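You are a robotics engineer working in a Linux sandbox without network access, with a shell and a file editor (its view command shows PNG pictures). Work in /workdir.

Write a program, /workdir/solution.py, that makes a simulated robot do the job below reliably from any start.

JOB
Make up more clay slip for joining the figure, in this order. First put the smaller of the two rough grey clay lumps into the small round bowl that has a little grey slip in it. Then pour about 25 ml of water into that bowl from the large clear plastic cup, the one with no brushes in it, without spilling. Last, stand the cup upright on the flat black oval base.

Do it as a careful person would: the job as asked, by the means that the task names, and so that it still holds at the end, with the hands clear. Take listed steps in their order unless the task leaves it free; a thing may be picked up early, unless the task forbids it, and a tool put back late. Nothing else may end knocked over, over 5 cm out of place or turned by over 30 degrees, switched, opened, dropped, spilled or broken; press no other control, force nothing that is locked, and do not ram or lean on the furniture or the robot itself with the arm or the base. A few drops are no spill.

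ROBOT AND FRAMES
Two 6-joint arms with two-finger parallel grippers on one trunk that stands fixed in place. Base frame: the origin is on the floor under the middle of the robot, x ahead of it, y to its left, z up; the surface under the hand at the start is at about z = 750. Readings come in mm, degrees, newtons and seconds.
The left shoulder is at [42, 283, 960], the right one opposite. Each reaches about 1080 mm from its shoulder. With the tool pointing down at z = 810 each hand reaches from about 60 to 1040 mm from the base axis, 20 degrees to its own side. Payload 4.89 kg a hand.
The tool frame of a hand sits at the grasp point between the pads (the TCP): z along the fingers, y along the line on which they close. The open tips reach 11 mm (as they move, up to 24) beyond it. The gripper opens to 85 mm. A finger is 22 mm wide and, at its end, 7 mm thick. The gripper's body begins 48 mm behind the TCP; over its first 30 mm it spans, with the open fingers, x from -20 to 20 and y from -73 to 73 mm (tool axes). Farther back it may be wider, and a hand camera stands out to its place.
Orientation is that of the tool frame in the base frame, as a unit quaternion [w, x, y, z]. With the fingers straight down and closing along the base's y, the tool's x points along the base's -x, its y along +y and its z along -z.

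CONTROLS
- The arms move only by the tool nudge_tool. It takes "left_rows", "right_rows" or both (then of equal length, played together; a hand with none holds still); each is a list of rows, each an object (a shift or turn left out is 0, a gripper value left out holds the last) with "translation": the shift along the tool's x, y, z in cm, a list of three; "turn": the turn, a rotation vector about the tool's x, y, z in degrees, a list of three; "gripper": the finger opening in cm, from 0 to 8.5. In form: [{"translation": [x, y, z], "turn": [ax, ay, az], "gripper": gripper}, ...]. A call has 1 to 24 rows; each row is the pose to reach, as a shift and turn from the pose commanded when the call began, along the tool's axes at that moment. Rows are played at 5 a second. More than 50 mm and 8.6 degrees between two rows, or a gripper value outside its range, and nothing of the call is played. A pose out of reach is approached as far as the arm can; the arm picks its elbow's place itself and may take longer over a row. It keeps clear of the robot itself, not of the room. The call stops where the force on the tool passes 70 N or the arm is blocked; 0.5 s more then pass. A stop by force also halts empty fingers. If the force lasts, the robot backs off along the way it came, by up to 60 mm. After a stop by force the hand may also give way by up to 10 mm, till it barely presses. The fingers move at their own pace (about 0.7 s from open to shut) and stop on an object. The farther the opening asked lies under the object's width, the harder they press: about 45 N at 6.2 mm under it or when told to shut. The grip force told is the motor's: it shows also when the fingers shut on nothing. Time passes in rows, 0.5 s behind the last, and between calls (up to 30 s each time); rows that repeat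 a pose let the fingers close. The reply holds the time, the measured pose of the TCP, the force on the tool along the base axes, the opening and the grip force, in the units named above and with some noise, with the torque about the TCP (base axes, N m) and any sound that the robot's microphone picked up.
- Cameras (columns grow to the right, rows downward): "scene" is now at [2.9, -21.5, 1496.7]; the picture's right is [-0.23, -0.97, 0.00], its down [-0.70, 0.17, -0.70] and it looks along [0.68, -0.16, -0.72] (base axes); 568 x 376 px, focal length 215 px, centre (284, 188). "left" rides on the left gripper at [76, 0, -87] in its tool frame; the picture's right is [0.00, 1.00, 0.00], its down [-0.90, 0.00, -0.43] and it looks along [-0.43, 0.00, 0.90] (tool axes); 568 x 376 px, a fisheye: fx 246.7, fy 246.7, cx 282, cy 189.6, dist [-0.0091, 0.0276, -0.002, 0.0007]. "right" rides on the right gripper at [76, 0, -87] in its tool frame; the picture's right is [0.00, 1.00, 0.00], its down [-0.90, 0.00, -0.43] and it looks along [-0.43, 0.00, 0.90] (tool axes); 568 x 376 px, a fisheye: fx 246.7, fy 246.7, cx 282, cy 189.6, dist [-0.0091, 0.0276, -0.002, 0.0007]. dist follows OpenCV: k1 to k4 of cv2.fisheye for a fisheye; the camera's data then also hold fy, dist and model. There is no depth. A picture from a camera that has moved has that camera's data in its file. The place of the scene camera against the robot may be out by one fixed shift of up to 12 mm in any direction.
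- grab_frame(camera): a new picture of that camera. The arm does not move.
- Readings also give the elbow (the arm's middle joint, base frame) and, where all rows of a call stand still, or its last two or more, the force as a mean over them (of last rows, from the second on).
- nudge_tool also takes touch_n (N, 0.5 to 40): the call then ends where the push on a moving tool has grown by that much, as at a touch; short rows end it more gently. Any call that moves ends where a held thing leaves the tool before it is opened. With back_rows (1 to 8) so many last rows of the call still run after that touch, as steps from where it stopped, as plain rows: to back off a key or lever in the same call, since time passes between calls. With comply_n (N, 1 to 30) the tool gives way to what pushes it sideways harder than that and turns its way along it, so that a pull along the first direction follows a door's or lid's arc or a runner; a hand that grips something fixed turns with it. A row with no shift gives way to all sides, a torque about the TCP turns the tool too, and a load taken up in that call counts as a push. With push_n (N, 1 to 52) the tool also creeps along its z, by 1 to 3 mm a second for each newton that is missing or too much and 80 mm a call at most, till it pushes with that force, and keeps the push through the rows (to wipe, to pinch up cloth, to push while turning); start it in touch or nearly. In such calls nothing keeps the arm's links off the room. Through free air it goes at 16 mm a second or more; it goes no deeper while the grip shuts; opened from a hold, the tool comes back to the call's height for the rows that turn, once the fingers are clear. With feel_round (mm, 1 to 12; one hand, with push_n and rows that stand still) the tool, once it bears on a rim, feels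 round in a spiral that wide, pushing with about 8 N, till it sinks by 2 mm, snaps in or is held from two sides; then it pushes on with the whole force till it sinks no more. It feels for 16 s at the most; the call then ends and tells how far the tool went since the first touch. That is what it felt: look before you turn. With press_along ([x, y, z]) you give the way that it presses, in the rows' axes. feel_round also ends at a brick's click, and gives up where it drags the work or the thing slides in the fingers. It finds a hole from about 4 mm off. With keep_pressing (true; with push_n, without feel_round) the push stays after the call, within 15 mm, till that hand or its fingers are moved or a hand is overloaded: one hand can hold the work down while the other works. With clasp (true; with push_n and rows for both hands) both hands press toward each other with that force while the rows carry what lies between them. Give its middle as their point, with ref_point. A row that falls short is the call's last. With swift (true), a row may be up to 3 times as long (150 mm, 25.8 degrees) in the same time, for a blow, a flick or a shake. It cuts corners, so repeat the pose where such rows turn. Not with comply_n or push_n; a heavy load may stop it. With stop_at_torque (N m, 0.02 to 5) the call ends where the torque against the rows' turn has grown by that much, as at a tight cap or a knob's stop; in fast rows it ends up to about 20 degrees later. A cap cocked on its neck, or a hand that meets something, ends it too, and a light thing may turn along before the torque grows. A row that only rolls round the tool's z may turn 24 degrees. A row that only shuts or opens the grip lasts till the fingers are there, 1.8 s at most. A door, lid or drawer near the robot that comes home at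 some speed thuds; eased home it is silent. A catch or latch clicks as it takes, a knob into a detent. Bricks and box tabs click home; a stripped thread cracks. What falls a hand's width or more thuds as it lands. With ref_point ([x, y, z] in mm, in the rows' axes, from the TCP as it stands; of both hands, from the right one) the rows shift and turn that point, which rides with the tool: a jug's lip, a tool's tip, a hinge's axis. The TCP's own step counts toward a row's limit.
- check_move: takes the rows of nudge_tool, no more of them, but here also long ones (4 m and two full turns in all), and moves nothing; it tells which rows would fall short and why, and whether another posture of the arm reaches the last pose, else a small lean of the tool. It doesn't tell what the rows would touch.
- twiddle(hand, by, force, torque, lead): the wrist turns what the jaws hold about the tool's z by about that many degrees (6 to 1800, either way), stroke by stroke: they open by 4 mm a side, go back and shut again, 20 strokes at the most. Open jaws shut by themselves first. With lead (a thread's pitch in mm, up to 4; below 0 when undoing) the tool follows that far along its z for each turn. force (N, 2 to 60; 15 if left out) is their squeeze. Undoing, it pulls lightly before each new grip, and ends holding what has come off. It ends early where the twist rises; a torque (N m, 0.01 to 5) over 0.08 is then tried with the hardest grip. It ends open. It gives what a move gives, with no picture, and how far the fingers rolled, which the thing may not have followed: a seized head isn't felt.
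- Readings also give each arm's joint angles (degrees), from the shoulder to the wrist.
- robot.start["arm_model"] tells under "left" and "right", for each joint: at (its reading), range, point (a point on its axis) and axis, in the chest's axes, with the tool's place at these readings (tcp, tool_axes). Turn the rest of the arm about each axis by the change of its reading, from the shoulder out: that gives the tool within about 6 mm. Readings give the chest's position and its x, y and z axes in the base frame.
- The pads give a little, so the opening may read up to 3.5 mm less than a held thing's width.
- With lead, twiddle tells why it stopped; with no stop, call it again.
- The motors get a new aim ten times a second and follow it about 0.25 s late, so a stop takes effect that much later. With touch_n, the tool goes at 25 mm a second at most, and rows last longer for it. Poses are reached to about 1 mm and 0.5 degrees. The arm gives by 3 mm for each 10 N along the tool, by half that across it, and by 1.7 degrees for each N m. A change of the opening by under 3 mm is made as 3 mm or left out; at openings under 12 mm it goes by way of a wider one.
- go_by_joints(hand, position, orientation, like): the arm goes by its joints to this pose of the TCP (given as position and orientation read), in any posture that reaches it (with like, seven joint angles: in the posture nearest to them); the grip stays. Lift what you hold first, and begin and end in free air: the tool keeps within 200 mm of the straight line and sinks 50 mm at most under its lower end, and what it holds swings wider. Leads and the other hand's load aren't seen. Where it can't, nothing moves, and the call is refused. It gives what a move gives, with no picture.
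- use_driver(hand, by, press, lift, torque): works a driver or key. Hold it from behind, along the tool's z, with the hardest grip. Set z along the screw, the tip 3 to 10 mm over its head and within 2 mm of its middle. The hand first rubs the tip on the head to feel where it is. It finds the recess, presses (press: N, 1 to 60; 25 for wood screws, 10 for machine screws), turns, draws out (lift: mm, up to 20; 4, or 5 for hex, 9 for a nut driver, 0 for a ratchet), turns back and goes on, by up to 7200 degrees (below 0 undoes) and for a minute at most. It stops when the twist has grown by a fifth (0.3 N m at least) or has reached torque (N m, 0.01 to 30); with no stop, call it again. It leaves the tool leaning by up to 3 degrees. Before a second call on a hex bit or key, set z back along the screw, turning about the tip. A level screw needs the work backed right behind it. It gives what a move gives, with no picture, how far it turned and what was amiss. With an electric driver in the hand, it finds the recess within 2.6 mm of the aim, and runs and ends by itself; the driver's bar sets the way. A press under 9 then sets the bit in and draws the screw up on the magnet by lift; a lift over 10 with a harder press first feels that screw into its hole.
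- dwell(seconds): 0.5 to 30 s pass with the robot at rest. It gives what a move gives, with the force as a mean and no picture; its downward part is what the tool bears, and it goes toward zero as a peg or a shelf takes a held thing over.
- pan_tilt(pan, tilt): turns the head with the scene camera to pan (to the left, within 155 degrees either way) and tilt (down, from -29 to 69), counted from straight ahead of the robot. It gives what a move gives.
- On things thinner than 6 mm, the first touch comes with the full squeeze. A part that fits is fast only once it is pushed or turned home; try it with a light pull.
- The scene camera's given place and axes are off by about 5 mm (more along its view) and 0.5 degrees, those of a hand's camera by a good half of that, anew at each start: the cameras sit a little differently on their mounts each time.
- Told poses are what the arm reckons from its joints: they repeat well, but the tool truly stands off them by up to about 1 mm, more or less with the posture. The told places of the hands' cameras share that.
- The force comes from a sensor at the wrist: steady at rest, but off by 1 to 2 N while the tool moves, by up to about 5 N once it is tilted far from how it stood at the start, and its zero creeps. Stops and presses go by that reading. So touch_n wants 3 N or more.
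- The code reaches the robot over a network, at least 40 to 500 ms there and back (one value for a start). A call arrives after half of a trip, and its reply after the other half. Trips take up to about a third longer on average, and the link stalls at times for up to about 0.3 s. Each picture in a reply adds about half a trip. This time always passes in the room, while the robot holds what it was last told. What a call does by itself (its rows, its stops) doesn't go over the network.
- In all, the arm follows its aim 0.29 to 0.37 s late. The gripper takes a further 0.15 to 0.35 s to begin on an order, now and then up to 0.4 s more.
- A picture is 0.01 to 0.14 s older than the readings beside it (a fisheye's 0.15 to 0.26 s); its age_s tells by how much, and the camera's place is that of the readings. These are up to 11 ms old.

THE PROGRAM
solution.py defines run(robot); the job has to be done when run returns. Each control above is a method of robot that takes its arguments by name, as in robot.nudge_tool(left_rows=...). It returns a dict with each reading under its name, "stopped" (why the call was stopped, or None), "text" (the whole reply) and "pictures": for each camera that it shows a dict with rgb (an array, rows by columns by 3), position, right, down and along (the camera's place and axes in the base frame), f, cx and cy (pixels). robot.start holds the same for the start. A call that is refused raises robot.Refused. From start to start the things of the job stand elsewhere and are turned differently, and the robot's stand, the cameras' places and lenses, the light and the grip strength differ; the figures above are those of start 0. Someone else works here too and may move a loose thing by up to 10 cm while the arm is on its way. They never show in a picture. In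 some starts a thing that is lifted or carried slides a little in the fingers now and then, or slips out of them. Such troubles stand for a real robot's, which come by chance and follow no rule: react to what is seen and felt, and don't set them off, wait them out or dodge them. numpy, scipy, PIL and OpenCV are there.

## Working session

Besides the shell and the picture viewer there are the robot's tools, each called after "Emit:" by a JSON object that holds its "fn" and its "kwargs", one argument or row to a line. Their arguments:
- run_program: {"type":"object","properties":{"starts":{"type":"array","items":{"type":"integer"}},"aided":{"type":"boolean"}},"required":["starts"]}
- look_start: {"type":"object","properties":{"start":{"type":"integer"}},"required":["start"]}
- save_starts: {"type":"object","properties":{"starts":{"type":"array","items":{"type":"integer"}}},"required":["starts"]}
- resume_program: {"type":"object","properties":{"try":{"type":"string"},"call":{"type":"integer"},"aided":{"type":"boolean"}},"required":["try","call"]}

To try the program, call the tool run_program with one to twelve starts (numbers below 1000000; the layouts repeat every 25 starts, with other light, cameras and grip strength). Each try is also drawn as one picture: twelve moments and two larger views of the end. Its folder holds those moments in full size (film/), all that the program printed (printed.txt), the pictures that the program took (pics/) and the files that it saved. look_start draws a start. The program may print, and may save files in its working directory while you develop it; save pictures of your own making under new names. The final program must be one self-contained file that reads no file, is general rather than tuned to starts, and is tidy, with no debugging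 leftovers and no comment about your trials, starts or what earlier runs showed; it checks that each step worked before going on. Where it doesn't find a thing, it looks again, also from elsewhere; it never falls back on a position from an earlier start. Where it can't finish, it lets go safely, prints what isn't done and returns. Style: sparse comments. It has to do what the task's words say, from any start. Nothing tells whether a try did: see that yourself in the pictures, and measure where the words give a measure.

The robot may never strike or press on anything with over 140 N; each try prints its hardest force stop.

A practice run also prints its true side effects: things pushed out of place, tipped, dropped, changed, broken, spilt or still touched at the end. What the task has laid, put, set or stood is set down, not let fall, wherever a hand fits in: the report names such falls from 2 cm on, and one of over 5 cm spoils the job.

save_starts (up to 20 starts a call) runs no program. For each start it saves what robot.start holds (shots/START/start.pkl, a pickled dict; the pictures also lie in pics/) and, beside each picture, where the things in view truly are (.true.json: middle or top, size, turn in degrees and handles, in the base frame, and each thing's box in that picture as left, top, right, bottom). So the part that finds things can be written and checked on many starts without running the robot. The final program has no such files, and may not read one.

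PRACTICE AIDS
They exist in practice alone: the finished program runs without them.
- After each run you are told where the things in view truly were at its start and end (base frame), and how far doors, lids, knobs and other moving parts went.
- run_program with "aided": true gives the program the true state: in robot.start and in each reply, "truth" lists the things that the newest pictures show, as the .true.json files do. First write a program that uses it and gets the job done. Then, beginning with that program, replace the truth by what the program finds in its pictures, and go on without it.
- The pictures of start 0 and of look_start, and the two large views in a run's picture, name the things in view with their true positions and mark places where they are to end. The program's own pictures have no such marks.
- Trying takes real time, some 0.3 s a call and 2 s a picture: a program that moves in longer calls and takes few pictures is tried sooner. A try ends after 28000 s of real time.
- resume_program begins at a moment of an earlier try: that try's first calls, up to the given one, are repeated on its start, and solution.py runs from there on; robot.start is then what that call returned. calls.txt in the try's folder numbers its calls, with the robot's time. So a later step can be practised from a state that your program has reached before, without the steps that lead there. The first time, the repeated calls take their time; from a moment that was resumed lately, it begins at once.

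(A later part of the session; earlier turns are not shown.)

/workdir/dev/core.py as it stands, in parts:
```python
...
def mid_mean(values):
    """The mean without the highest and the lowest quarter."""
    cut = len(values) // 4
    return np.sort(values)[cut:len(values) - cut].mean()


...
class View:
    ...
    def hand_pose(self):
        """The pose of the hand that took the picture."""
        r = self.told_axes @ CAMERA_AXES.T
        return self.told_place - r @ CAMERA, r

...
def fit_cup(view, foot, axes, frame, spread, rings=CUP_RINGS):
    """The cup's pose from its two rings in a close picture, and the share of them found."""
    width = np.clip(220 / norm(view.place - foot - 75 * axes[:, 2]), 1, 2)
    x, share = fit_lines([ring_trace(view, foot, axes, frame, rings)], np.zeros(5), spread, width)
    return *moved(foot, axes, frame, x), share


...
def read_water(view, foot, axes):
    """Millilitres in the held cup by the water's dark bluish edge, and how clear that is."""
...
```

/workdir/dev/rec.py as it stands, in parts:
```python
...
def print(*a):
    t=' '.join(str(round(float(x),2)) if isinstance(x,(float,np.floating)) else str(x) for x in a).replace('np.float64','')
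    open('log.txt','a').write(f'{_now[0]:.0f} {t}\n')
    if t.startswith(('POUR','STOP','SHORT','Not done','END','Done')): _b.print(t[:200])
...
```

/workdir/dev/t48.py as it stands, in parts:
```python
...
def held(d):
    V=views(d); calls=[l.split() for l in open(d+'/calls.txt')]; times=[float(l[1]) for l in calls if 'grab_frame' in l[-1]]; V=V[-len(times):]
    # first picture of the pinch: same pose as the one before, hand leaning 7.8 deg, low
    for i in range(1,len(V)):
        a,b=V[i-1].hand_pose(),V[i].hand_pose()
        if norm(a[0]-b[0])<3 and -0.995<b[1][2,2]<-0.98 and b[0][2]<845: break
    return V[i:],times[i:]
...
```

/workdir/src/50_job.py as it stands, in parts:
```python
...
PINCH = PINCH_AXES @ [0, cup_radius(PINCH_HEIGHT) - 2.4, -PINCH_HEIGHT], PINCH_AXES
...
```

Emit:
{"fn": "run_program", "kwargs": {
  "starts": [3100,3201,3303,3405,3507,3611,3713,3816,3920,4023]
}}

```text
start 3100: the program ran to its end; ended at 235 s after 123 calls; force stops 0; side effects: none; picture: runs/053_start3100/film.png
truly, at the start (base frame, mm): small clay lump middle [732.0, 72.0, 820.0]; slip bowl middle [693.0, 276.0, 770.0], turned -90.0 degrees; clear water cup middle [880.0, -148.0, 804.0], turned -142.0 degrees; black oval base middle [499.0, -181.0, 754.0], turned -27.0 degrees; spray button middle [735.0, -141.0, 876.0], slid to -0.0 (shut 0.0, open 6.0); clay-crusted tub middle [700.0, 426.0, 812.0], turned -50.0 degrees; cream plastic smoother middle [672.0, 340.0, 751.0], turned -6.0 degrees; blue paint tube middle [748.0, 322.0, 761.0], turned -36.0 degrees; small spray bottle middle [735.0, -141.0, 807.0], turned -90.0 degrees; big clay lump middle [802.0, 157.0, 821.0]; pink-tipped stick middle [766.0, 263.0, 754.0], turned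 -31.0 degrees; blue ball tool middle [746.0, 379.0, 756.0], turned 176.0 degrees; grey wooden stick middle [775.0, 272.0, 754.0], turned -26.0 degrees; lid middle [758.0, 414.0, 764.0], turned -16.0 degrees; turntable plate middle [786.0, 115.0, 804.0], turned to -0.0 degrees (shut 0.0, open 360.0); yellow paint pot middle [762.0, 436.0, 764.0], turned -16.0 degrees
truly, at the end (base frame, mm): small clay lump middle [697.0, 277.0, 764.0]; slip bowl middle [693.0, 276.0, 770.0], turned -90.0 degrees; clear water cup middle [500.0, -179.0, 813.0], turned -32.0 degrees; black oval base middle [499.0, -181.0, 754.0], turned -27.0 degrees; small spray bottle middle [735.0, -141.0, 807.0], turned -90.0 degrees; clay rabbit charm middle [749.0, -328.0, 809.0], turned -118.0 degrees; small split ring middle [713.0, -358.0, 799.0], turned -90.0 degrees; paint-stained tissue middle [738.0, -228.0, 751.0], its own corners [[638.0, -237.0, 750.0], [673.0, -305.0, 751.0], [838.0, -220.0, 751.0], [804.0, -152.0, 751.0]], 100% lying open; pink smoothing stick middle [719.0, -55.0, 752.0], turned -149.0 degrees; grey tissue middle [752.0, -243.0, 750.0], its own corners [[643.0, -273.0, 750.0], [697.0, -342.0, 750.0], [861.0, -213.0, 750.0], [806.0, -144.0, 750.0]], 100% lying open; clay cat charm middle [790.0, -354.0, 809.0], turned -85.0 degrees; blue hook tool middle [791.0, -56.0, 754.0], turned -127.0 degrees; clay bear charm middle [842.0, -355.0, 808.0], turned -77.0 degrees; white drying plate middle [794.0, -407.0, 802.0], turned -90.0 degrees; paint-stained foam tray middle [772.0, -462.0, 821.0], turned -94.0 degrees; grey plastic dish middle [794.0, -407.0, 780.0], turned -90.0 degrees
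truly, parts that move: spray button slides from 0 (shut) to 6 (open) mm: -0 at the start, -0 to -0 on the way, -0 at the end; turntable plate turns from 0 (shut) to 360 (open) degrees: -0 at the start, -0.1 to 0.7 on the way, -0.1 at the end
Done: the lump and 25 ml of water are in the bowl, the cup is on the base.

start 3201: the program ran to its end; ended at 293 s after 145 calls; force stops 0; side effects: none; picture: runs/053_start3201/film.png
truly, at the start (base frame, mm): small clay lump middle [632.0, -28.0, 820.0]; slip bowl middle [593.0, 176.0, 770.0], turned -90.0 degrees; clear water cup middle [780.0, -248.0, 804.0], turned -142.0 degrees; black oval base middle [419.0, -311.0, 754.0], turned 68.0 degrees; spray button middle [635.0, -241.0, 876.0], slid to -0.0 (shut 0.0, open 6.0); small spray bottle middle [635.0, -241.0, 807.0], turned -90.0 degrees; clay rabbit charm middle [649.0, -428.0, 809.0], turned -118.0 degrees; clay-crusted tub middle [600.0, 326.0, 812.0], turned -50.0 degrees; paint-stained tissue middle [638.0, -328.0, 751.0], its own corners [[538.0, -337.0, 750.0], [573.0, -405.0, 751.0], [738.0, -320.0, 751.0], [704.0, -252.0, 751.0]], 100% lying open; clay cat charm middle [690.0, -454.0, 809.0], turned -85.0 degrees; grey tissue middle [652.0, -343.0, 750.0], its own corners [[543.0, -373.0, 750.0], [597.0, -442.0, 750.0], [761.0, -313.0, 750.0], [706.0, -244.0, 750.0]], 100% lying open; big clay lump middle [702.0, 57.0, 821.0]; pink smoothing stick middle [619.0, -155.0, 752.0], turned -149.0 degrees; small split ring middle [613.0, -458.0, 799.0], turned -90.0 degrees; lid middle [855.0, -222.0, 822.0], turned -162.0 degrees; blue hook tool middle [691.0, -156.0, 754.0], turned -127.0 degrees
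truly, at the end (base frame, mm): small clay lump middle [592.0, 176.0, 764.0]; slip bowl middle [593.0, 176.0, 770.0], turned -90.0 degrees; clear water cup middle [421.0, -308.0, 813.0], turned 77.0 degrees; black oval base middle [419.0, -311.0, 754.0], turned 68.0 degrees; spray button middle [635.0, -241.0, 876.0], slid to -0.0 (shut 0.0, open 6.0); small spray bottle middle [635.0, -241.0, 807.0], turned -90.0 degrees; clay rabbit charm middle [649.0, -428.0, 809.0], turned -118.0 degrees; small split ring middle [613.0, -458.0, 799.0], turned -90.0 degrees; paint-stained tissue middle [638.0, -328.0, 751.0], its own corners [[538.0, -337.0, 750.0], [573.0, -405.0, 751.0], [738.0, -320.0, 751.0], [704.0, -252.0, 751.0]], 100% lying open; grey tissue middle [652.0, -343.0, 750.0], its own corners [[543.0, -373.0, 750.0], [597.0, -442.0, 750.0], [761.0, -313.0, 750.0], [706.0, -244.0, 750.0]], 100% lying open; clay cat charm middle [690.0, -454.0, 809.0], turned -85.0 degrees; pink smoothing stick middle [619.0, -155.0, 752.0], turned -149.0 degrees; white drying plate middle [694.0, -507.0, 802.0], turned -90.0 degrees; clay bear charm middle [742.0, -455.0, 808.0], turned -77.0 degrees; paint-stained foam tray middle [672.0, -562.0, 821.0], turned -94.0 degrees; grey plastic dish middle [694.0, -507.0, 780.0], turned -90.0 degrees
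truly, parts that move: spray button slides from 0 (shut) to 6 (open) mm: -0 at the start, -0 to -0 on the way, -0 at the end; turntable plate turns from 0 (shut) to 360 (open) degrees: -0 at the start, -0 to 0.5 on the way, 0.4 at the end
Done: the lump and 23 ml of water are in the bowl, the cup is on the base.

start 3303: the program ran to its end; ended at 266 s after 131 calls; force stops 0; side effects: none; picture: runs/053_start3303/film.png
truly, at the start (base frame, mm): small clay lump middle [682.0, 22.0, 820.0]; slip bowl middle [643.0, 226.0, 770.0], turned -90.0 degrees; clear water cup middle [830.0, -198.0, 804.0], turned -142.0 degrees; black oval base middle [422.0, -158.0, 754.0], turned -69.0 degrees; spray button middle [685.0, -191.0, 876.0], slid to -0.0 (shut 0.0, open 6.0); clay rabbit charm middle [699.0, -378.0, 809.0], turned -118.0 degrees; clay cat charm middle [740.0, -404.0, 809.0], turned -85.0 degrees; small split ring middle [663.0, -408.0, 799.0], turned -90.0 degrees; small spray bottle middle [685.0, -191.0, 807.0], turned -90.0 degrees; clay bear charm middle [792.0, -405.0, 808.0], turned -77.0 degrees; white drying plate middle [744.0, -457.0, 802.0], turned -90.0 degrees; paint-stained tissue middle [688.0, -278.0, 751.0], its own corners [[588.0, -287.0, 750.0], [623.0, -355.0, 751.0], [788.0, -270.0, 751.0], [754.0, -202.0, 751.0]], 100% lying open; grey tissue middle [702.0, -293.0, 750.0], its own corners [[593.0, -323.0, 750.0], [647.0, -392.0, 750.0], [811.0, -263.0, 750.0], [756.0, -194.0, 750.0]], 100% lying open; paint-stained foam tray middle [722.0, -512.0, 821.0], turned -94.0 degrees; grey plastic dish middle [744.0, -457.0, 780.0], turned -90.0 degrees; blue plastic dish middle [744.0, -457.0, 772.0], turned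 -90.0 degrees
truly, at the end (base frame, mm): small clay lump middle [642.0, 227.0, 764.0]; slip bowl middle [643.0, 226.0, 770.0], turned -90.0 degrees; clear water cup middle [422.0, -158.0, 813.0], turned -62.0 degrees; black oval base middle [422.0, -158.0, 754.0], turned -69.0 degrees; spray button middle [685.0, -191.0, 876.0], slid to -0.0 (shut 0.0, open 6.0); small spray bottle middle [685.0, -191.0, 807.0], turned -90.0 degrees; pink smoothing stick middle [669.0, -105.0, 752.0], turned -149.0 degrees; paint-stained tissue middle [688.0, -278.0, 751.0], its own corners [[588.0, -287.0, 750.0], [623.0, -355.0, 751.0], [788.0, -270.0, 751.0], [754.0, -202.0, 751.0]], 100% lying open; blue hook tool middle [741.0, -106.0, 754.0], turned -127.0 degrees; grey tissue middle [702.0, -293.0, 750.0], its own corners [[593.0, -323.0, 750.0], [647.0, -392.0, 750.0], [811.0, -263.0, 750.0], [756.0, -194.0, 750.0]], 100% lying open; clay rabbit charm middle [699.0, -378.0, 809.0], turned -118.0 degrees; small split ring middle [663.0, -408.0, 799.0], turned -90.0 degrees; turntable plate middle [736.0, 65.0, 804.0], turned to -0.1 degrees (shut 0.0, open 360.0); clay cat charm middle [740.0, -404.0, 809.0], turned -85.0 degrees; big clay lump middle [752.0, 107.0, 821.0]; clay bear charm middle [792.0, -405.0, 808.0], turned -77.0 degrees
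truly, parts that move: spray button slides from 0 (shut) to 6 (open) mm: -0 at the start, -0 to -0 on the way, -0 at the end; turntable plate turns from 0 (shut) to 360 (open) degrees: -0 at the start, -0.1 to -0 on the way, -0.1 at the end
Done: the lump and 24 ml of water are in the bowl, the cup is on the base.

start 3405: the program ran to its end; ended at 273 s after 147 calls; force stops 0; side effects: none; picture: runs/053_start3405/film.png
truly, at the start (base frame, mm): small clay lump middle [732.0, 72.0, 820.0]; slip bowl middle [693.0, 276.0, 770.0], turned -90.0 degrees; clear water cup middle [880.0, -148.0, 804.0], turned -142.0 degrees; black oval base middle [435.0, -21.0, 754.0], turned -65.0 degrees; spray button middle [735.0, -141.0, 876.0], slid to -0.0 (shut 0.0, open 6.0); clay-crusted tub middle [700.0, 426.0, 812.0], turned -50.0 degrees; small spray bottle middle [735.0, -141.0, 807.0], turned -90.0 degrees; cream plastic smoother middle [672.0, 340.0, 751.0], turned -6.0 degrees; blue paint tube middle [748.0, 322.0, 761.0], turned -36.0 degrees; blue ball tool middle [746.0, 379.0, 756.0], turned 176.0 degrees; lid middle [758.0, 414.0, 764.0], turned -16.0 degrees; pink smoothing stick middle [719.0, -55.0, 752.0], turned -149.0 degrees; pink-tipped stick middle [766.0, 263.0, 754.0], turned -31.0 degrees; clay rabbit charm middle [749.0, -328.0, 809.0], turned -118.0 degrees; paint-stained tissue middle [738.0, -228.0, 751.0], its own corners [[638.0, -237.0, 750.0], [673.0, -305.0, 751.0], [838.0, -220.0, 751.0], [804.0, -152.0, 751.0]], 100% lying open; big clay lump middle [802.0, 157.0, 821.0]
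truly, at the end (base frame, mm): small clay lump middle [692.0, 276.0, 764.0]; slip bowl middle [693.0, 277.0, 770.0], turned -90.0 degrees; clear water cup middle [436.0, -24.0, 813.0], turned -32.0 degrees; black oval base middle [435.0, -21.0, 754.0], turned -65.0 degrees; spray button middle [735.0, -141.0, 876.0], slid to -0.0 (shut 0.0, open 6.0); pink smoothing stick middle [719.0, -55.0, 752.0], turned -149.0 degrees; small spray bottle middle [735.0, -141.0, 807.0], turned -90.0 degrees; turntable plate middle [786.0, 115.0, 804.0], turned to 0.5 degrees (shut 0.0, open 360.0); big clay lump middle [802.0, 157.0, 821.0]; blue hook tool middle [791.0, -56.0, 754.0], turned -127.0 degrees; paint-stained tissue middle [738.0, -228.0, 751.0], its own corners [[638.0, -237.0, 750.0], [673.0, -305.0, 751.0], [838.0, -220.0, 751.0], [804.0, -152.0, 751.0]], 100% lying open; grey tissue middle [752.0, -243.0, 750.0], its own corners [[643.0, -273.0, 750.0], [697.0, -342.0, 750.0], [861.0, -213.0, 750.0], [806.0, -144.0, 750.0]], 100% lying open
truly, parts that move: spray button slides from 0 (shut) to 6 (open) mm: -0 at the start, -0 to -0 on the way, -0 at the end; turntable plate turns from 0 (shut) to 360 (open) degrees: -0 at the start, -0 to 0.5 on the way, 0.5 at the end
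Done: the lump and 23 ml of water are in the bowl, the cup is on the base.

start 3507: the program ran to its end; ended at 264 s after 120 calls; force stops 0; side effects: none; picture: runs/053_start3507/film.png
truly, at the start (base frame, mm): small clay lump middle [632.0, -28.0, 820.0]; slip bowl middle [593.0, 176.0, 770.0], turned -90.0 degrees; clear water cup middle [780.0, -248.0, 804.0], turned -142.0 degrees; black oval base middle [467.0, -1.0, 754.0], turned -165.0 degrees; spray button middle [635.0, -241.0, 876.0], slid to -0.0 (shut 0.0, open 6.0); clay-crusted tub middle [600.0, 326.0, 812.0], turned -50.0 degrees; small spray bottle middle [635.0, -241.0, 807.0], turned -90.0 degrees; cream plastic smoother middle [572.0, 240.0, 751.0], turned -6.0 degrees; blue paint tube middle [648.0, 222.0, 761.0], turned -36.0 degrees; pink smoothing stick middle [619.0, -155.0, 752.0], turned -149.0 degrees; lid middle [657.0, 314.0, 764.0], turned -16.0 degrees; blue ball tool middle [646.0, 279.0, 756.0], turned 176.0 degrees; yellow paint pot middle [662.0, 336.0, 764.0], turned -16.0 degrees; blue hook tool middle [691.0, -156.0, 754.0], turned -127.0 degrees; pink-tipped stick middle [666.0, 163.0, 754.0], turned -31.0 degrees; grey wooden stick middle [675.0, 172.0, 754.0], turned -26.0 degrees
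truly, at the end (base frame, mm): small clay lump middle [592.0, 176.0, 764.0]; slip bowl middle [593.0, 176.0, 770.0], turned -90.0 degrees; clear water cup middle [467.0, -1.0, 813.0], turned -20.0 degrees; black oval base middle [467.0, -1.0, 754.0], turned -165.0 degrees; big clay lump middle [702.0, 57.0, 821.0]; turntable plate middle [686.0, 15.0, 804.0], turned to -0.3 degrees (shut 0.0, open 360.0); spray button middle [635.0, -241.0, 876.0], slid to -0.0 (shut 0.0, open 6.0); pink-tipped stick middle [666.0, 163.0, 754.0], turned -31.0 degrees; pink smoothing stick middle [619.0, -155.0, 752.0], turned -149.0 degrees; toothpick middle [572.0, 219.0, 751.0], turned -29.0 degrees; grey wooden stick middle [675.0, 172.0, 754.0], turned -26.0 degrees; blue paint tube middle [648.0, 222.0, 761.0], turned -36.0 degrees; cream plastic smoother middle [572.0, 240.0, 751.0], turned -6.0 degrees; blue hook tool middle [691.0, -156.0, 754.0], turned -127.0 degrees; small spray bottle middle [635.0, -241.0, 807.0], turned -90.0 degrees; clay-crusted tub middle [600.0, 326.0, 812.0], turned -50.0 degrees
truly, parts that move: spray button slides from 0 (shut) to 6 (open) mm: -0 at the start, -0 to -0 on the way, -0 at the end; turntable plate turns from 0 (shut) to 360 (open) degrees: -0 at the start, -0.3 to -0 on the way, -0.3 at the end
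Done: the lump and 23 ml of water are in the bowl, the cup is on the base.

start 3611: the program ran to its end; ended at 278 s after 138 calls; force stops 0; side effects: none; picture: runs/053_start3611/film.png
truly, at the start (base frame, mm): small clay lump middle [498.0, -891.0, 820.0]; slip bowl middle [615.0, -719.0, 770.0], turned -135.0 degrees; clear water cup middle [447.0, -1151.0, 804.0], turned 173.0 degrees; black oval base middle [65.0, -886.0, 754.0], turned 148.0 degrees
truly, at the end (base frame, mm): small clay lump middle [615.0, -718.0, 764.0]; slip bowl middle [615.0, -719.0, 770.0], turned -135.0 degrees; clear water cup middle [64.0, -885.0, 813.0], turned 92.0 degrees; black oval base middle [65.0, -886.0, 754.0], turned 148.0 degrees; spray button middle [349.0, -1043.0, 876.0], slid to -0.0 (shut 0.0, open 6.0); clay rabbit charm middle [227.0, -1186.0, 809.0], turned -163.0 degrees; small spray bottle middle [349.0, -1043.0, 807.0], turned -135.0 degrees; paint-stained tissue middle [290.0, -1108.0, 751.0], its own corners [[213.0, -1043.0, 750.0], [190.0, -1116.0, 751.0], [367.0, -1172.0, 751.0], [390.0, -1100.0, 751.0]], 100% lying open; clay cat charm middle [238.0, -1233.0, 809.0], turned -130.0 degrees; grey tissue middle [289.0, -1127.0, 750.0], its own corners [[191.0, -1071.0, 750.0], [181.0, -1159.0, 750.0], [388.0, -1183.0, 750.0], [398.0, -1096.0, 750.0]], 100% lying open; paint-stained foam tray middle [148.0, -1297.0, 821.0], turned -139.0 degrees; white drying plate middle [203.0, -1273.0, 802.0], turned -135.0 degrees; grey plastic dish middle [203.0, -1273.0, 780.0], turned -135.0 degrees; blue plastic dish middle [203.0, -1273.0, 772.0], turned -135.0 degrees
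truly, parts that move: turntable plate turns from 0 (shut) to 360 (open) degrees: -0 at the start, -0 to 0.3 on the way, 0.1 at the end; spray button slides from 0 (shut) to 6 (open) mm: -0 at the start, -0 to -0 on the way, -0 at the end
Done: the lump and 25 ml of water are in the bowl, the cup is on the base.

start 3713: the program ran to its end; ended at 231 s after 113 calls; force stops 0; side effects: none; picture: runs/053_start3713/film.png
truly, at the start (base frame, mm): small clay lump middle [682.0, 22.0, 820.0]; slip bowl middle [643.0, 227.0, 770.0], turned -90.0 degrees; clear water cup middle [830.0, -198.0, 804.0], turned -142.0 degrees; black oval base middle [479.0, -17.0, 754.0], turned 81.0 degrees; spray button middle [685.0, -191.0, 876.0], slid to -0.0 (shut 0.0, open 6.0); clay-crusted tub middle [650.0, 376.0, 812.0], turned -50.0 degrees; lid middle [826.0, 427.0, 835.0], turned -50.0 degrees; small spray bottle middle [685.0, -191.0, 807.0], turned -90.0 degrees; blue paint tube middle [698.0, 272.0, 761.0], turned -36.0 degrees; lid middle [707.0, 364.0, 764.0], turned -16.0 degrees; blue ball tool middle [696.0, 329.0, 756.0], turned 176.0 degrees; cream plastic smoother middle [622.0, 290.0, 751.0], turned -6.0 degrees; yellow paint pot middle [712.0, 386.0, 764.0], turned -16.0 degrees; lid middle [771.0, 503.0, 831.0], turned -90.0 degrees; big clay lump middle [752.0, 107.0, 821.0]; lid middle [795.0, 304.0, 764.0], turned -150.0 degrees
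truly, at the end (base frame, mm): small clay lump middle [643.0, 227.0, 764.0]; slip bowl middle [643.0, 227.0, 770.0], turned -90.0 degrees; clear water cup middle [480.0, -16.0, 813.0], turned -52.0 degrees; black oval base middle [479.0, -17.0, 754.0], turned 81.0 degrees; spray button middle [685.0, -191.0, 876.0], slid to -0.0 (shut 0.0, open 6.0); turntable plate middle [736.0, 65.0, 804.0], turned to 0.0 degrees (shut 0.0, open 360.0); big clay lump middle [752.0, 107.0, 821.0]; pink smoothing stick middle [669.0, -104.0, 752.0], turned -149.0 degrees; small spray bottle middle [685.0, -191.0, 807.0], turned -90.0 degrees; blue hook tool middle [741.0, -106.0, 754.0], turned -127.0 degrees; pink-tipped stick middle [716.0, 213.0, 754.0], turned -31.0 degrees; toothpick middle [622.0, 270.0, 751.0], turned -29.0 degrees; grey wooden stick middle [725.0, 222.0, 754.0], turned -26.0 degrees; cream plastic smoother middle [622.0, 290.0, 751.0], turned -6.0 degrees; blue paint tube middle [698.0, 272.0, 761.0], turned -36.0 degrees; paint-stained tissue middle [688.0, -278.0, 751.0], its own corners [[588.0, -287.0, 750.0], [623.0, -355.0, 751.0], [789.0, -269.0, 751.0], [754.0, -202.0, 751.0]], 100% lying open
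truly, parts that move: spray button slides from 0 (shut) to 6 (open) mm: -0 at the start, -0 to -0 on the way, -0 at the end; turntable plate turns from 0 (shut) to 360 (open) degrees: -0 at the start, -0 to 0.4 on the way, 0 at the end
Done: the lump and 28 ml of water are in the bowl, the cup is on the base.

start 3816: the program ran to its end; ended at 323 s after 159 calls; force stops 0; side effects: none; picture: runs/053_start3816/film.png
truly, at the start (base frame, mm): small clay lump middle [682.0, 72.0, 820.0]; slip bowl middle [643.0, 276.0, 770.0], turned -90.0 degrees; clear water cup middle [830.0, -148.0, 804.0], turned -142.0 degrees; black oval base middle [535.0, -87.0, 754.0], turned 166.0 degrees; spray button middle [685.0, -141.0, 876.0], slid to -0.0 (shut 0.0, open 6.0); small spray bottle middle [685.0, -141.0, 807.0], turned -90.0 degrees; clay rabbit charm middle [699.0, -328.0, 809.0], turned -118.0 degrees; small split ring middle [663.0, -358.0, 799.0], turned -90.0 degrees; clay-crusted tub middle [650.0, 426.0, 812.0], turned -50.0 degrees; clay cat charm middle [740.0, -354.0, 809.0], turned -85.0 degrees; paint-stained tissue middle [688.0, -228.0, 751.0], its own corners [[588.0, -237.0, 750.0], [623.0, -305.0, 751.0], [788.0, -220.0, 751.0], [754.0, -152.0, 751.0]], 100% lying open; grey tissue middle [702.0, -243.0, 750.0], its own corners [[593.0, -273.0, 750.0], [647.0, -342.0, 750.0], [811.0, -213.0, 750.0], [756.0, -144.0, 750.0]], 100% lying open; clay bear charm middle [792.0, -355.0, 808.0], turned -77.0 degrees; white drying plate middle [744.0, -407.0, 802.0], turned -90.0 degrees; cream plastic smoother middle [622.0, 340.0, 751.0], turned -6.0 degrees; pink smoothing stick middle [669.0, -55.0, 752.0], turned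 -149.0 degrees
truly, at the end (base frame, mm): small clay lump middle [642.0, 277.0, 765.0]; slip bowl middle [643.0, 276.0, 770.0], turned -90.0 degrees; clear water cup middle [535.0, -88.0, 813.0], turned -56.0 degrees; black oval base middle [535.0, -87.0, 754.0], turned 166.0 degrees; spray button middle [685.0, -141.0, 876.0], slid to -0.0 (shut 0.0, open 6.0); small spray bottle middle [685.0, -141.0, 807.0], turned -90.0 degrees; pink smoothing stick middle [669.0, -55.0, 752.0], turned -149.0 degrees; blue hook tool middle [741.0, -56.0, 754.0], turned -127.0 degrees; turntable plate middle [736.0, 115.0, 804.0], turned to 0.0 degrees (shut 0.0, open 360.0); paint-stained tissue middle [688.0, -228.0, 751.0], its own corners [[588.0, -237.0, 750.0], [623.0, -305.0, 751.0], [788.0, -220.0, 751.0], [754.0, -152.0, 751.0]], 100% lying open; grey tissue middle [702.0, -243.0, 750.0], its own corners [[593.0, -273.0, 750.0], [647.0, -342.0, 750.0], [811.0, -213.0, 750.0], [756.0, -144.0, 750.0]], 100% lying open; big clay lump middle [752.0, 157.0, 821.0]; clay rabbit charm middle [699.0, -328.0, 809.0], turned -118.0 degrees; small split ring middle [663.0, -358.0, 799.0], turned -90.0 degrees; lid middle [905.0, -122.0, 822.0], turned -162.0 degrees; clay cat charm middle [740.0, -354.0, 809.0], turned -85.0 degrees
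truly, parts that move: spray button slides from 0 (shut) to 6 (open) mm: -0 at the start, -0 to -0 on the way, -0 at the end; turntable plate turns from 0 (shut) to 360 (open) degrees: -0 at the start, -0 to 0.1 on the way, 0 at the end
Done: the lump and 23 ml of water are in the bowl, the cup is on the base.

start 3920: the program ran to its end; ended at 254 s after 122 calls; force stops 0; side effects: none; picture: runs/053_start3920/film.png
truly, at the start (base frame, mm): small clay lump middle [682.0, 22.0, 820.0]; slip bowl middle [643.0, 226.0, 770.0], turned -90.0 degrees; clear water cup middle [830.0, -198.0, 804.0], turned -142.0 degrees; black oval base middle [353.0, -256.0, 754.0], turned 91.0 degrees; spray button middle [685.0, -191.0, 876.0], slid to -0.0 (shut 0.0, open 6.0); clay rabbit charm middle [699.0, -378.0, 809.0], turned -118.0 degrees; clay cat charm middle [740.0, -404.0, 809.0], turned -85.0 degrees; small split ring middle [663.0, -408.0, 799.0], turned -90.0 degrees; small spray bottle middle [685.0, -191.0, 807.0], turned -90.0 degrees; clay bear charm middle [792.0, -405.0, 808.0], turned -77.0 degrees; grey tissue middle [702.0, -293.0, 750.0], its own corners [[593.0, -323.0, 750.0], [647.0, -392.0, 750.0], [811.0, -263.0, 750.0], [756.0, -194.0, 750.0]], 100% lying open; paint-stained tissue middle [688.0, -278.0, 751.0], its own corners [[588.0, -287.0, 750.0], [623.0, -355.0, 751.0], [788.0, -270.0, 751.0], [754.0, -202.0, 751.0]], 100% lying open; white drying plate middle [744.0, -457.0, 802.0], turned -90.0 degrees; paint-stained foam tray middle [722.0, -512.0, 821.0], turned -94.0 degrees; grey plastic dish middle [744.0, -457.0, 780.0], turned -90.0 degrees; blue plastic dish middle [744.0, -457.0, 772.0], turned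 -90.0 degrees
truly, at the end (base frame, mm): small clay lump middle [642.0, 226.0, 764.0]; slip bowl middle [643.0, 226.0, 770.0], turned -90.0 degrees; clear water cup middle [352.0, -256.0, 813.0], turned -80.0 degrees; black oval base middle [353.0, -256.0, 754.0], turned 91.0 degrees; small spray bottle middle [685.0, -191.0, 807.0], turned -90.0 degrees; small split ring middle [663.0, -408.0, 799.0], turned -90.0 degrees; clay rabbit charm middle [699.0, -378.0, 809.0], turned -118.0 degrees; paint-stained tissue middle [688.0, -278.0, 751.0], its own corners [[588.0, -287.0, 750.0], [623.0, -355.0, 751.0], [788.0, -270.0, 751.0], [754.0, -202.0, 751.0]], 100% lying open; grey tissue middle [702.0, -293.0, 750.0], its own corners [[593.0, -323.0, 750.0], [647.0, -392.0, 750.0], [811.0, -263.0, 750.0], [756.0, -194.0, 750.0]], 100% lying open; pink smoothing stick middle [669.0, -105.0, 752.0], turned -149.0 degrees; clay cat charm middle [740.0, -404.0, 809.0], turned -85.0 degrees; white drying plate middle [744.0, -457.0, 802.0], turned -90.0 degrees; blue hook tool middle [741.0, -106.0, 754.0], turned -127.0 degrees; paint-stained foam tray middle [722.0, -512.0, 821.0], turned -94.0 degrees; clay bear charm middle [792.0, -405.0, 808.0], turned -77.0 degrees
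truly, parts that move: spray button slides from 0 (shut) to 6 (open) mm: -0 at the start, -0 to -0 on the way, -0 at the end; turntable plate turns from 0 (shut) to 360 (open) degrees: -0 at the start, -0.2 to -0 on the way, -0.2 at the end
Done: the lump and 26 ml of water are in the bowl, the cup is on the base.

start 4023: the program ran to its end; ended at 245 s after 129 calls; force stops 0; side effects: none; picture: runs/053_start4023/film.png
truly, at the start (base frame, mm): small clay lump middle [732.0, 22.0, 820.0]; slip bowl middle [693.0, 226.0, 770.0], turned -90.0 degrees; clear water cup middle [880.0, -198.0, 804.0], turned -142.0 degrees; black oval base middle [460.0, 13.0, 754.0], turned 61.0 degrees; spray button middle [735.0, -191.0, 876.0], slid to -0.0 (shut 0.0, open 6.0); small spray bottle middle [735.0, -191.0, 807.0], turned -90.0 degrees; pink smoothing stick middle [719.0, -105.0, 752.0], turned -149.0 degrees; clay-crusted tub middle [700.0, 376.0, 812.0], turned -50.0 degrees; paint-stained tissue middle [738.0, -278.0, 751.0], its own corners [[638.0, -287.0, 750.0], [673.0, -355.0, 751.0], [838.0, -270.0, 751.0], [804.0, -202.0, 751.0]], 100% lying open; clay rabbit charm middle [749.0, -378.0, 809.0], turned -118.0 degrees; grey tissue middle [752.0, -293.0, 750.0], its own corners [[643.0, -323.0, 750.0], [697.0, -392.0, 750.0], [861.0, -263.0, 750.0], [806.0, -194.0, 750.0]], 100% lying open; small split ring middle [713.0, -408.0, 799.0], turned -90.0 degrees; blue hook tool middle [791.0, -106.0, 754.0], turned -127.0 degrees; cream plastic smoother middle [672.0, 290.0, 751.0], turned -6.0 degrees; lid middle [758.0, 364.0, 764.0], turned -16.0 degrees; clay cat charm middle [790.0, -404.0, 809.0], turned -85.0 degrees
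truly, at the end (base frame, mm): small clay lump middle [693.0, 227.0, 764.0]; slip bowl middle [693.0, 226.0, 770.0], turned -90.0 degrees; clear water cup middle [460.0, 13.0, 813.0], turned -36.0 degrees; black oval base middle [460.0, 13.0, 754.0], turned 61.0 degrees; spray button middle [735.0, -191.0, 876.0], slid to -0.0 (shut 0.0, open 6.0); pink smoothing stick middle [719.0, -105.0, 752.0], turned -149.0 degrees; small spray bottle middle [735.0, -191.0, 807.0], turned -90.0 degrees; small split ring middle [713.0, -408.0, 799.0], turned -90.0 degrees; turntable plate middle [786.0, 65.0, 804.0], turned to -0.1 degrees (shut 0.0, open 360.0); clay rabbit charm middle [749.0, -378.0, 809.0], turned -118.0 degrees; big clay lump middle [802.0, 107.0, 821.0]; paint-stained foam tray middle [772.0, -512.0, 821.0], turned -94.0 degrees; blue hook tool middle [791.0, -106.0, 754.0], turned -127.0 degrees; white turntable middle [786.0, 65.0, 772.0], turned -90.0 degrees; clay cat charm middle [790.0, -404.0, 809.0], turned -85.0 degrees; white drying plate middle [794.0, -457.0, 802.0], turned -90.0 degrees
truly, parts that move: spray button slides from 0 (shut) to 6 (open) mm: -0 at the start, -0 to -0 on the way, -0 at the end; turntable plate turns from 0 (shut) to 360 (open) degrees: -0 at the start, -0.1 to 0.1 on the way, -0.1 at the end
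Done: the lump and 25 ml of water are in the bowl, the cup is on the base.
```

```bash
cd /workdir; cd dev; cat > t51.py <<'EOF'
exec(open('t48.py').read().split("if __name__")[0])
for d in sorted(sum([glob.glob(f'/workdir/runs/{a}*') for a in sys.argv[1:]],[]),key=lambda d:int(d.split('start')[1])):
    V,T=held(d); p,r=V[1].hand_pose()
    s=max((fit_cup(V[1],p+r@(PINCH[0]+[dx,dy,dz]),r@PINCH[1],(p,r),[2,2,3,1,1]) for dx in(-3,3) for dy in(-3,3) for dz in (-3,4)),key=lambda f:f[2])
    hold=(s[0]-p)@r,r.T@s[1]; groups=[]; t0=-99
    for v,t in zip(V,T):
        p,r=v.hand_pose()
        if r[2,2]>-0.9 and p[2]<945:
            pose=p+r@hold[0],r@hold[1]
            for sc in (3,1.5): *pose,share=fit_cup(v,*pose,(p,r),sc*np.array([0.4,0.1,1,0.05,0.7]))
            vol,clear=read_water(v,*pose)
            if t-t0>9: groups.append([])
            t0=t
            if clear>0.3: groups[-1].append(vol)
    m=np.array([mid_mean(g) if g else np.nan for g in groups]); print(d[14:],m[0].round(1),(m[0]-m[1:]).round(1),[len(g) for g in groups],open(d+'/printed.txt').read().strip()[19:24])
EOF
python3 t51.py 052 053; python3 t41.py 053
```

```text
052_start2111 88.4 [15.7 22.6 23.5] [3, 6, 3, 4] 23 ml
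052_start2214 101.4 [10.5 16.4 20.1 21.  22.9] [3, 3, 6, 3, 3, 3] 24 ml
052_start2317 87.7 [ 9.3 15.2 20.7 22.1] [3, 3, 3, 3, 3] 23 ml
052_start2418 94.9 [10.3 13.6 16.7 21.3 23.7] [3, 3, 3, 6, 3, 3] 23 ml
052_start2519 91.5 [17.8 24.5] [3, 3, 3] 24 ml
052_start2621 85.3 [19.3 25.3] [3, 3, 3] 25 ml
052_start2722 114.5 [14.5 21.4 25.7] [3, 3, 3, 3] 25 ml
052_start2824 111.7 [12.7 19.9 25.2] [3, 3, 3, 3] 25 ml
052_start2902 104.1 [15.6 18.9 22.2 23.7] [3, 3, 3, 3, 3] 24 ml
052_start3006 84.2 [ 9.5 16.7 24. ] [3, 3, 3, 3] 24 ml
053_start3100 118.5 [17.7 25.3] [3, 3, 3] 25 ml
053_start3201 109.3 [18.5 21.7 22.7 23.5] [3, 3, 3, 3, 3] 23 ml
053_start3303 88.2 [13.5 19.1 24. ] [3, 3, 3, 3] 24 ml
053_start3405 99.5 [16.6 20.7 22.7 24.9] [3, 3, 3, 6, 3] 23 ml
053_start3507 108.4 [23.] [6, 3] 23 ml
053_start3611 83.9 [16.7 20.1 24.3] [3, 6, 3, 3] 25 ml
053_start3713 101.6 [27.9] [3, 3] 28 ml
053_start3816 100.0 [11.7 15.1 17.8 20.7 23.  23.6] [3, 3, 3, 3, 3, 3, 3] 23 ml
053_start3920 104.1 [21.6 26.4] [3, 3, 3] 26 ml
053_start4023 119.1 [17.2 25.3] [3, 3, 3] 25 ml
```

View /workdir/view/a.png

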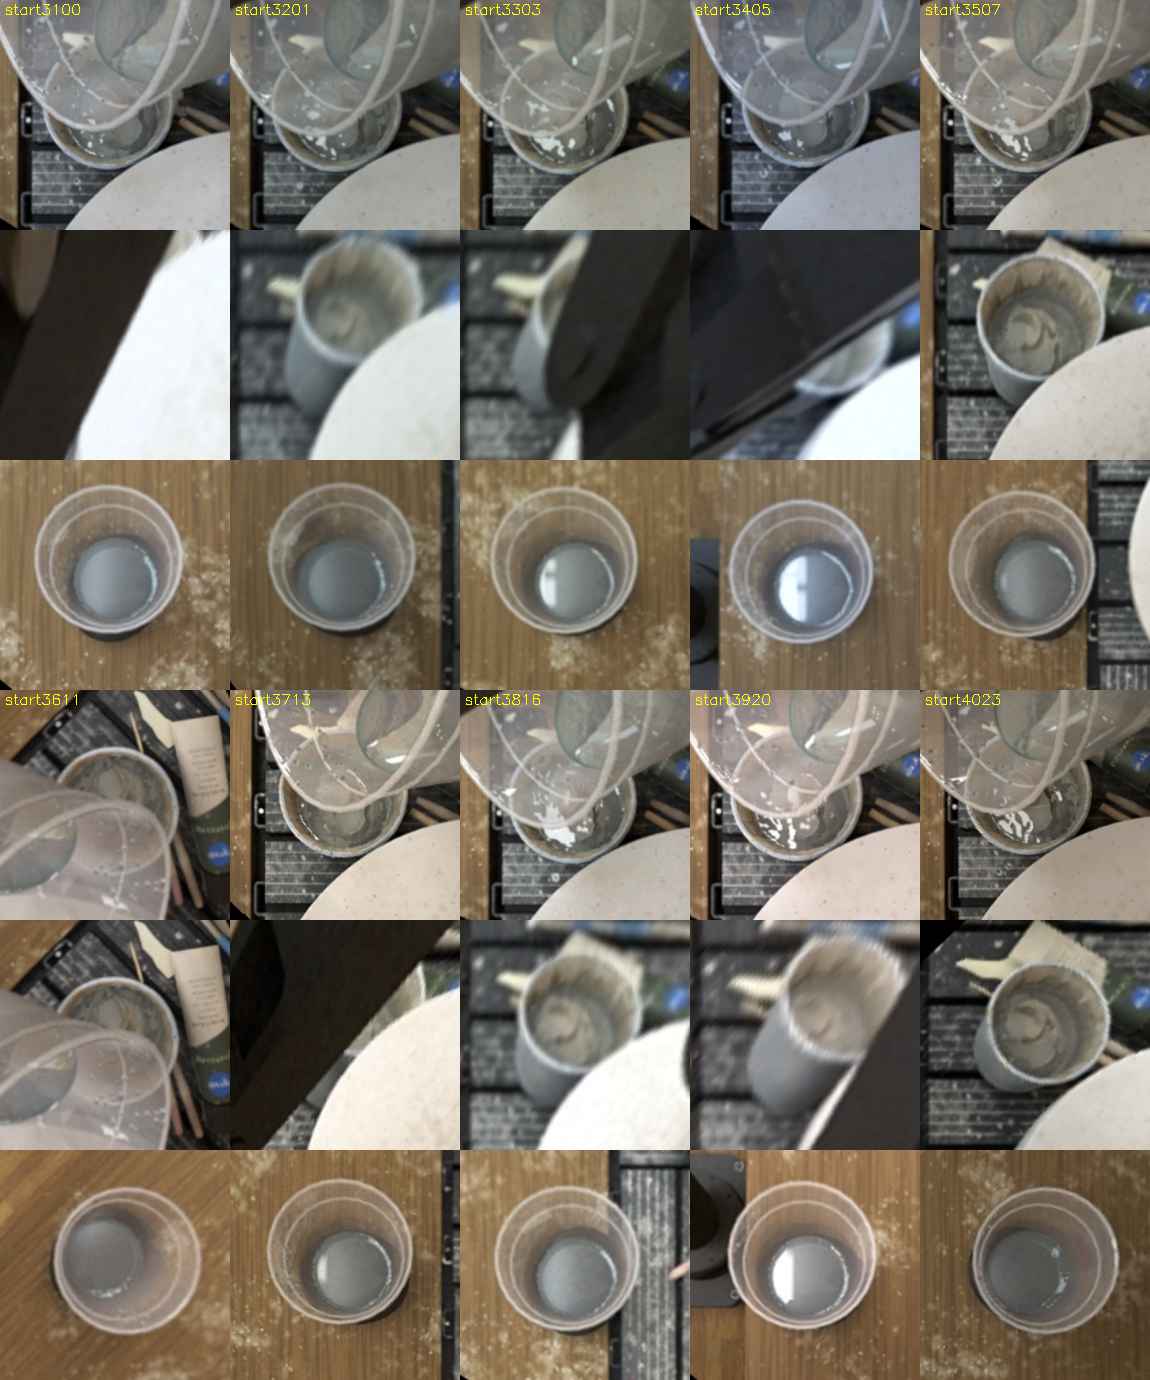

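View /workdir/runs/053_start3713/film.png

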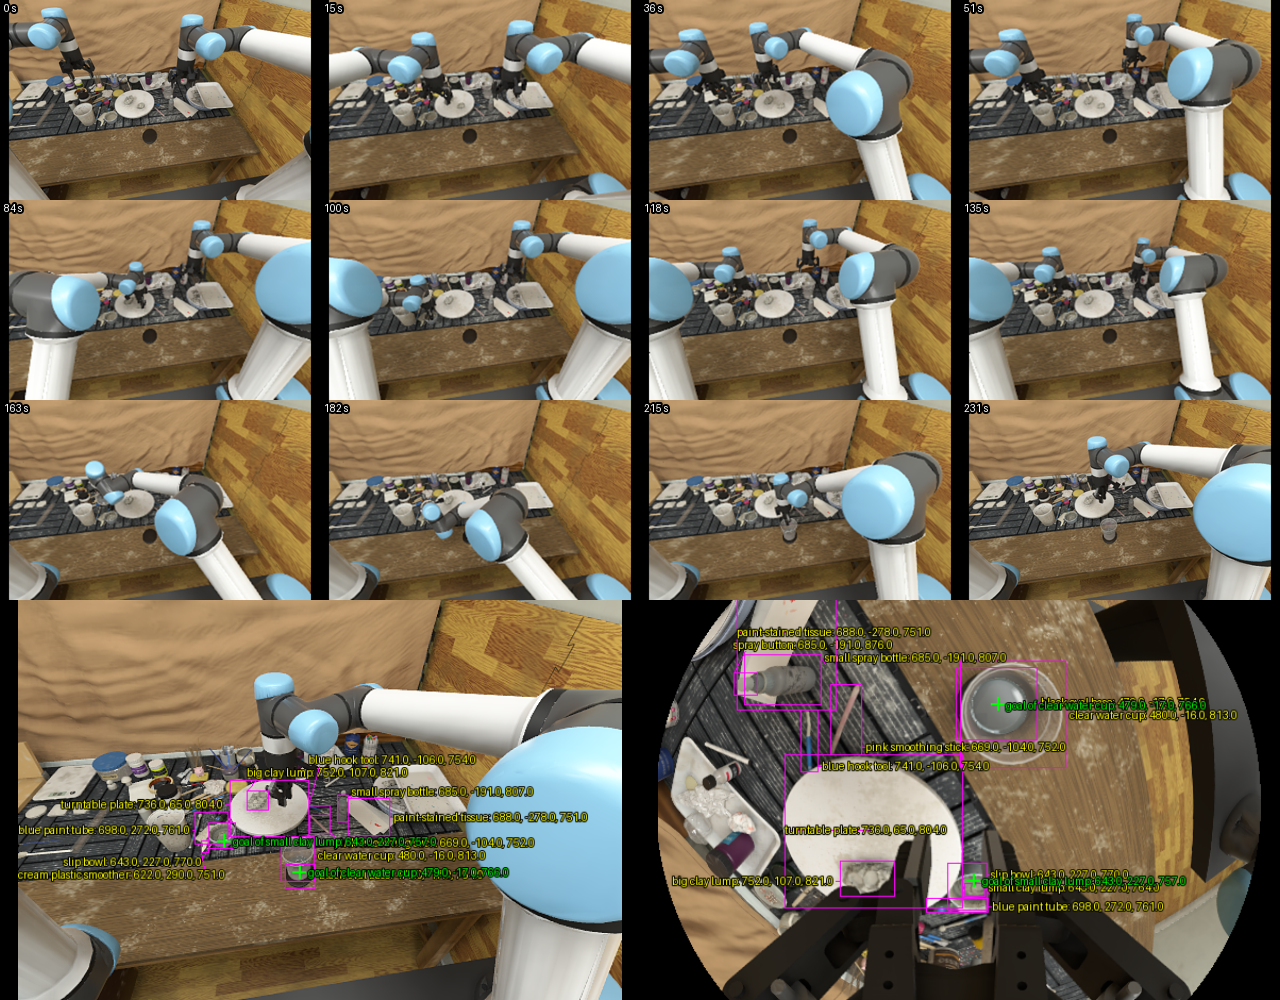

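```bash
cd /workdir; cmp solution.py dev/final_v3.py && echo "solution = v3"; grep -n "#" solution.py | grep -v "# -----" ; grep -n "print(\|open(\|^import\|^from" solution.py; python3 - <<'EOF'
import ast,re
s=open('/workdir/solution.py').read(); t=ast.parse(s)
names=[n.name for n in ast.walk(t) if isinstance(n,(ast.FunctionDef,ast.ClassDef))]+[x.id for n in t.body if isinstance(n,ast.Assign) for x in ast.walk(n) if isinstance(x,ast.Name) and isinstance(x.ctx,ast.Store)]
print('unused:',[n for n in set(names) if len(re.findall(r'\b'+n+r'\b',s))<2])
EOF
```

```text
solution = v3
468:        # A hand camera's told place stands off from its hand's by a fixed shift.
576:            # Close quarters are accepted only near the two ends.
629:GAUGE = 1.2  # ml that the cup holds for each cubic centimetre under the water line as it is seen
1200:        # The bowl narrows downward, so the wider the fingers have to open, the higher they stay.
2:import copy
3:import itertools
4:from collections import namedtuple
6:import cv2
7:import numpy as np
8:from scipy import ndimage
9:from scipy.optimize import least_squares
10:from scipy.spatial import cKDTree
11:from scipy.spatial.transform import Rotation
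1596:        print(f"Done: the lump and {job.poured:.0f} ml of water are in the bowl, the cup is on the base.")
1600:        print(f"Not done: {'; '.join(undone)} ({trouble}).")
1604:            print(f"Not done: setting down what the hand holds ({trouble}).")
unused: ['run']
```

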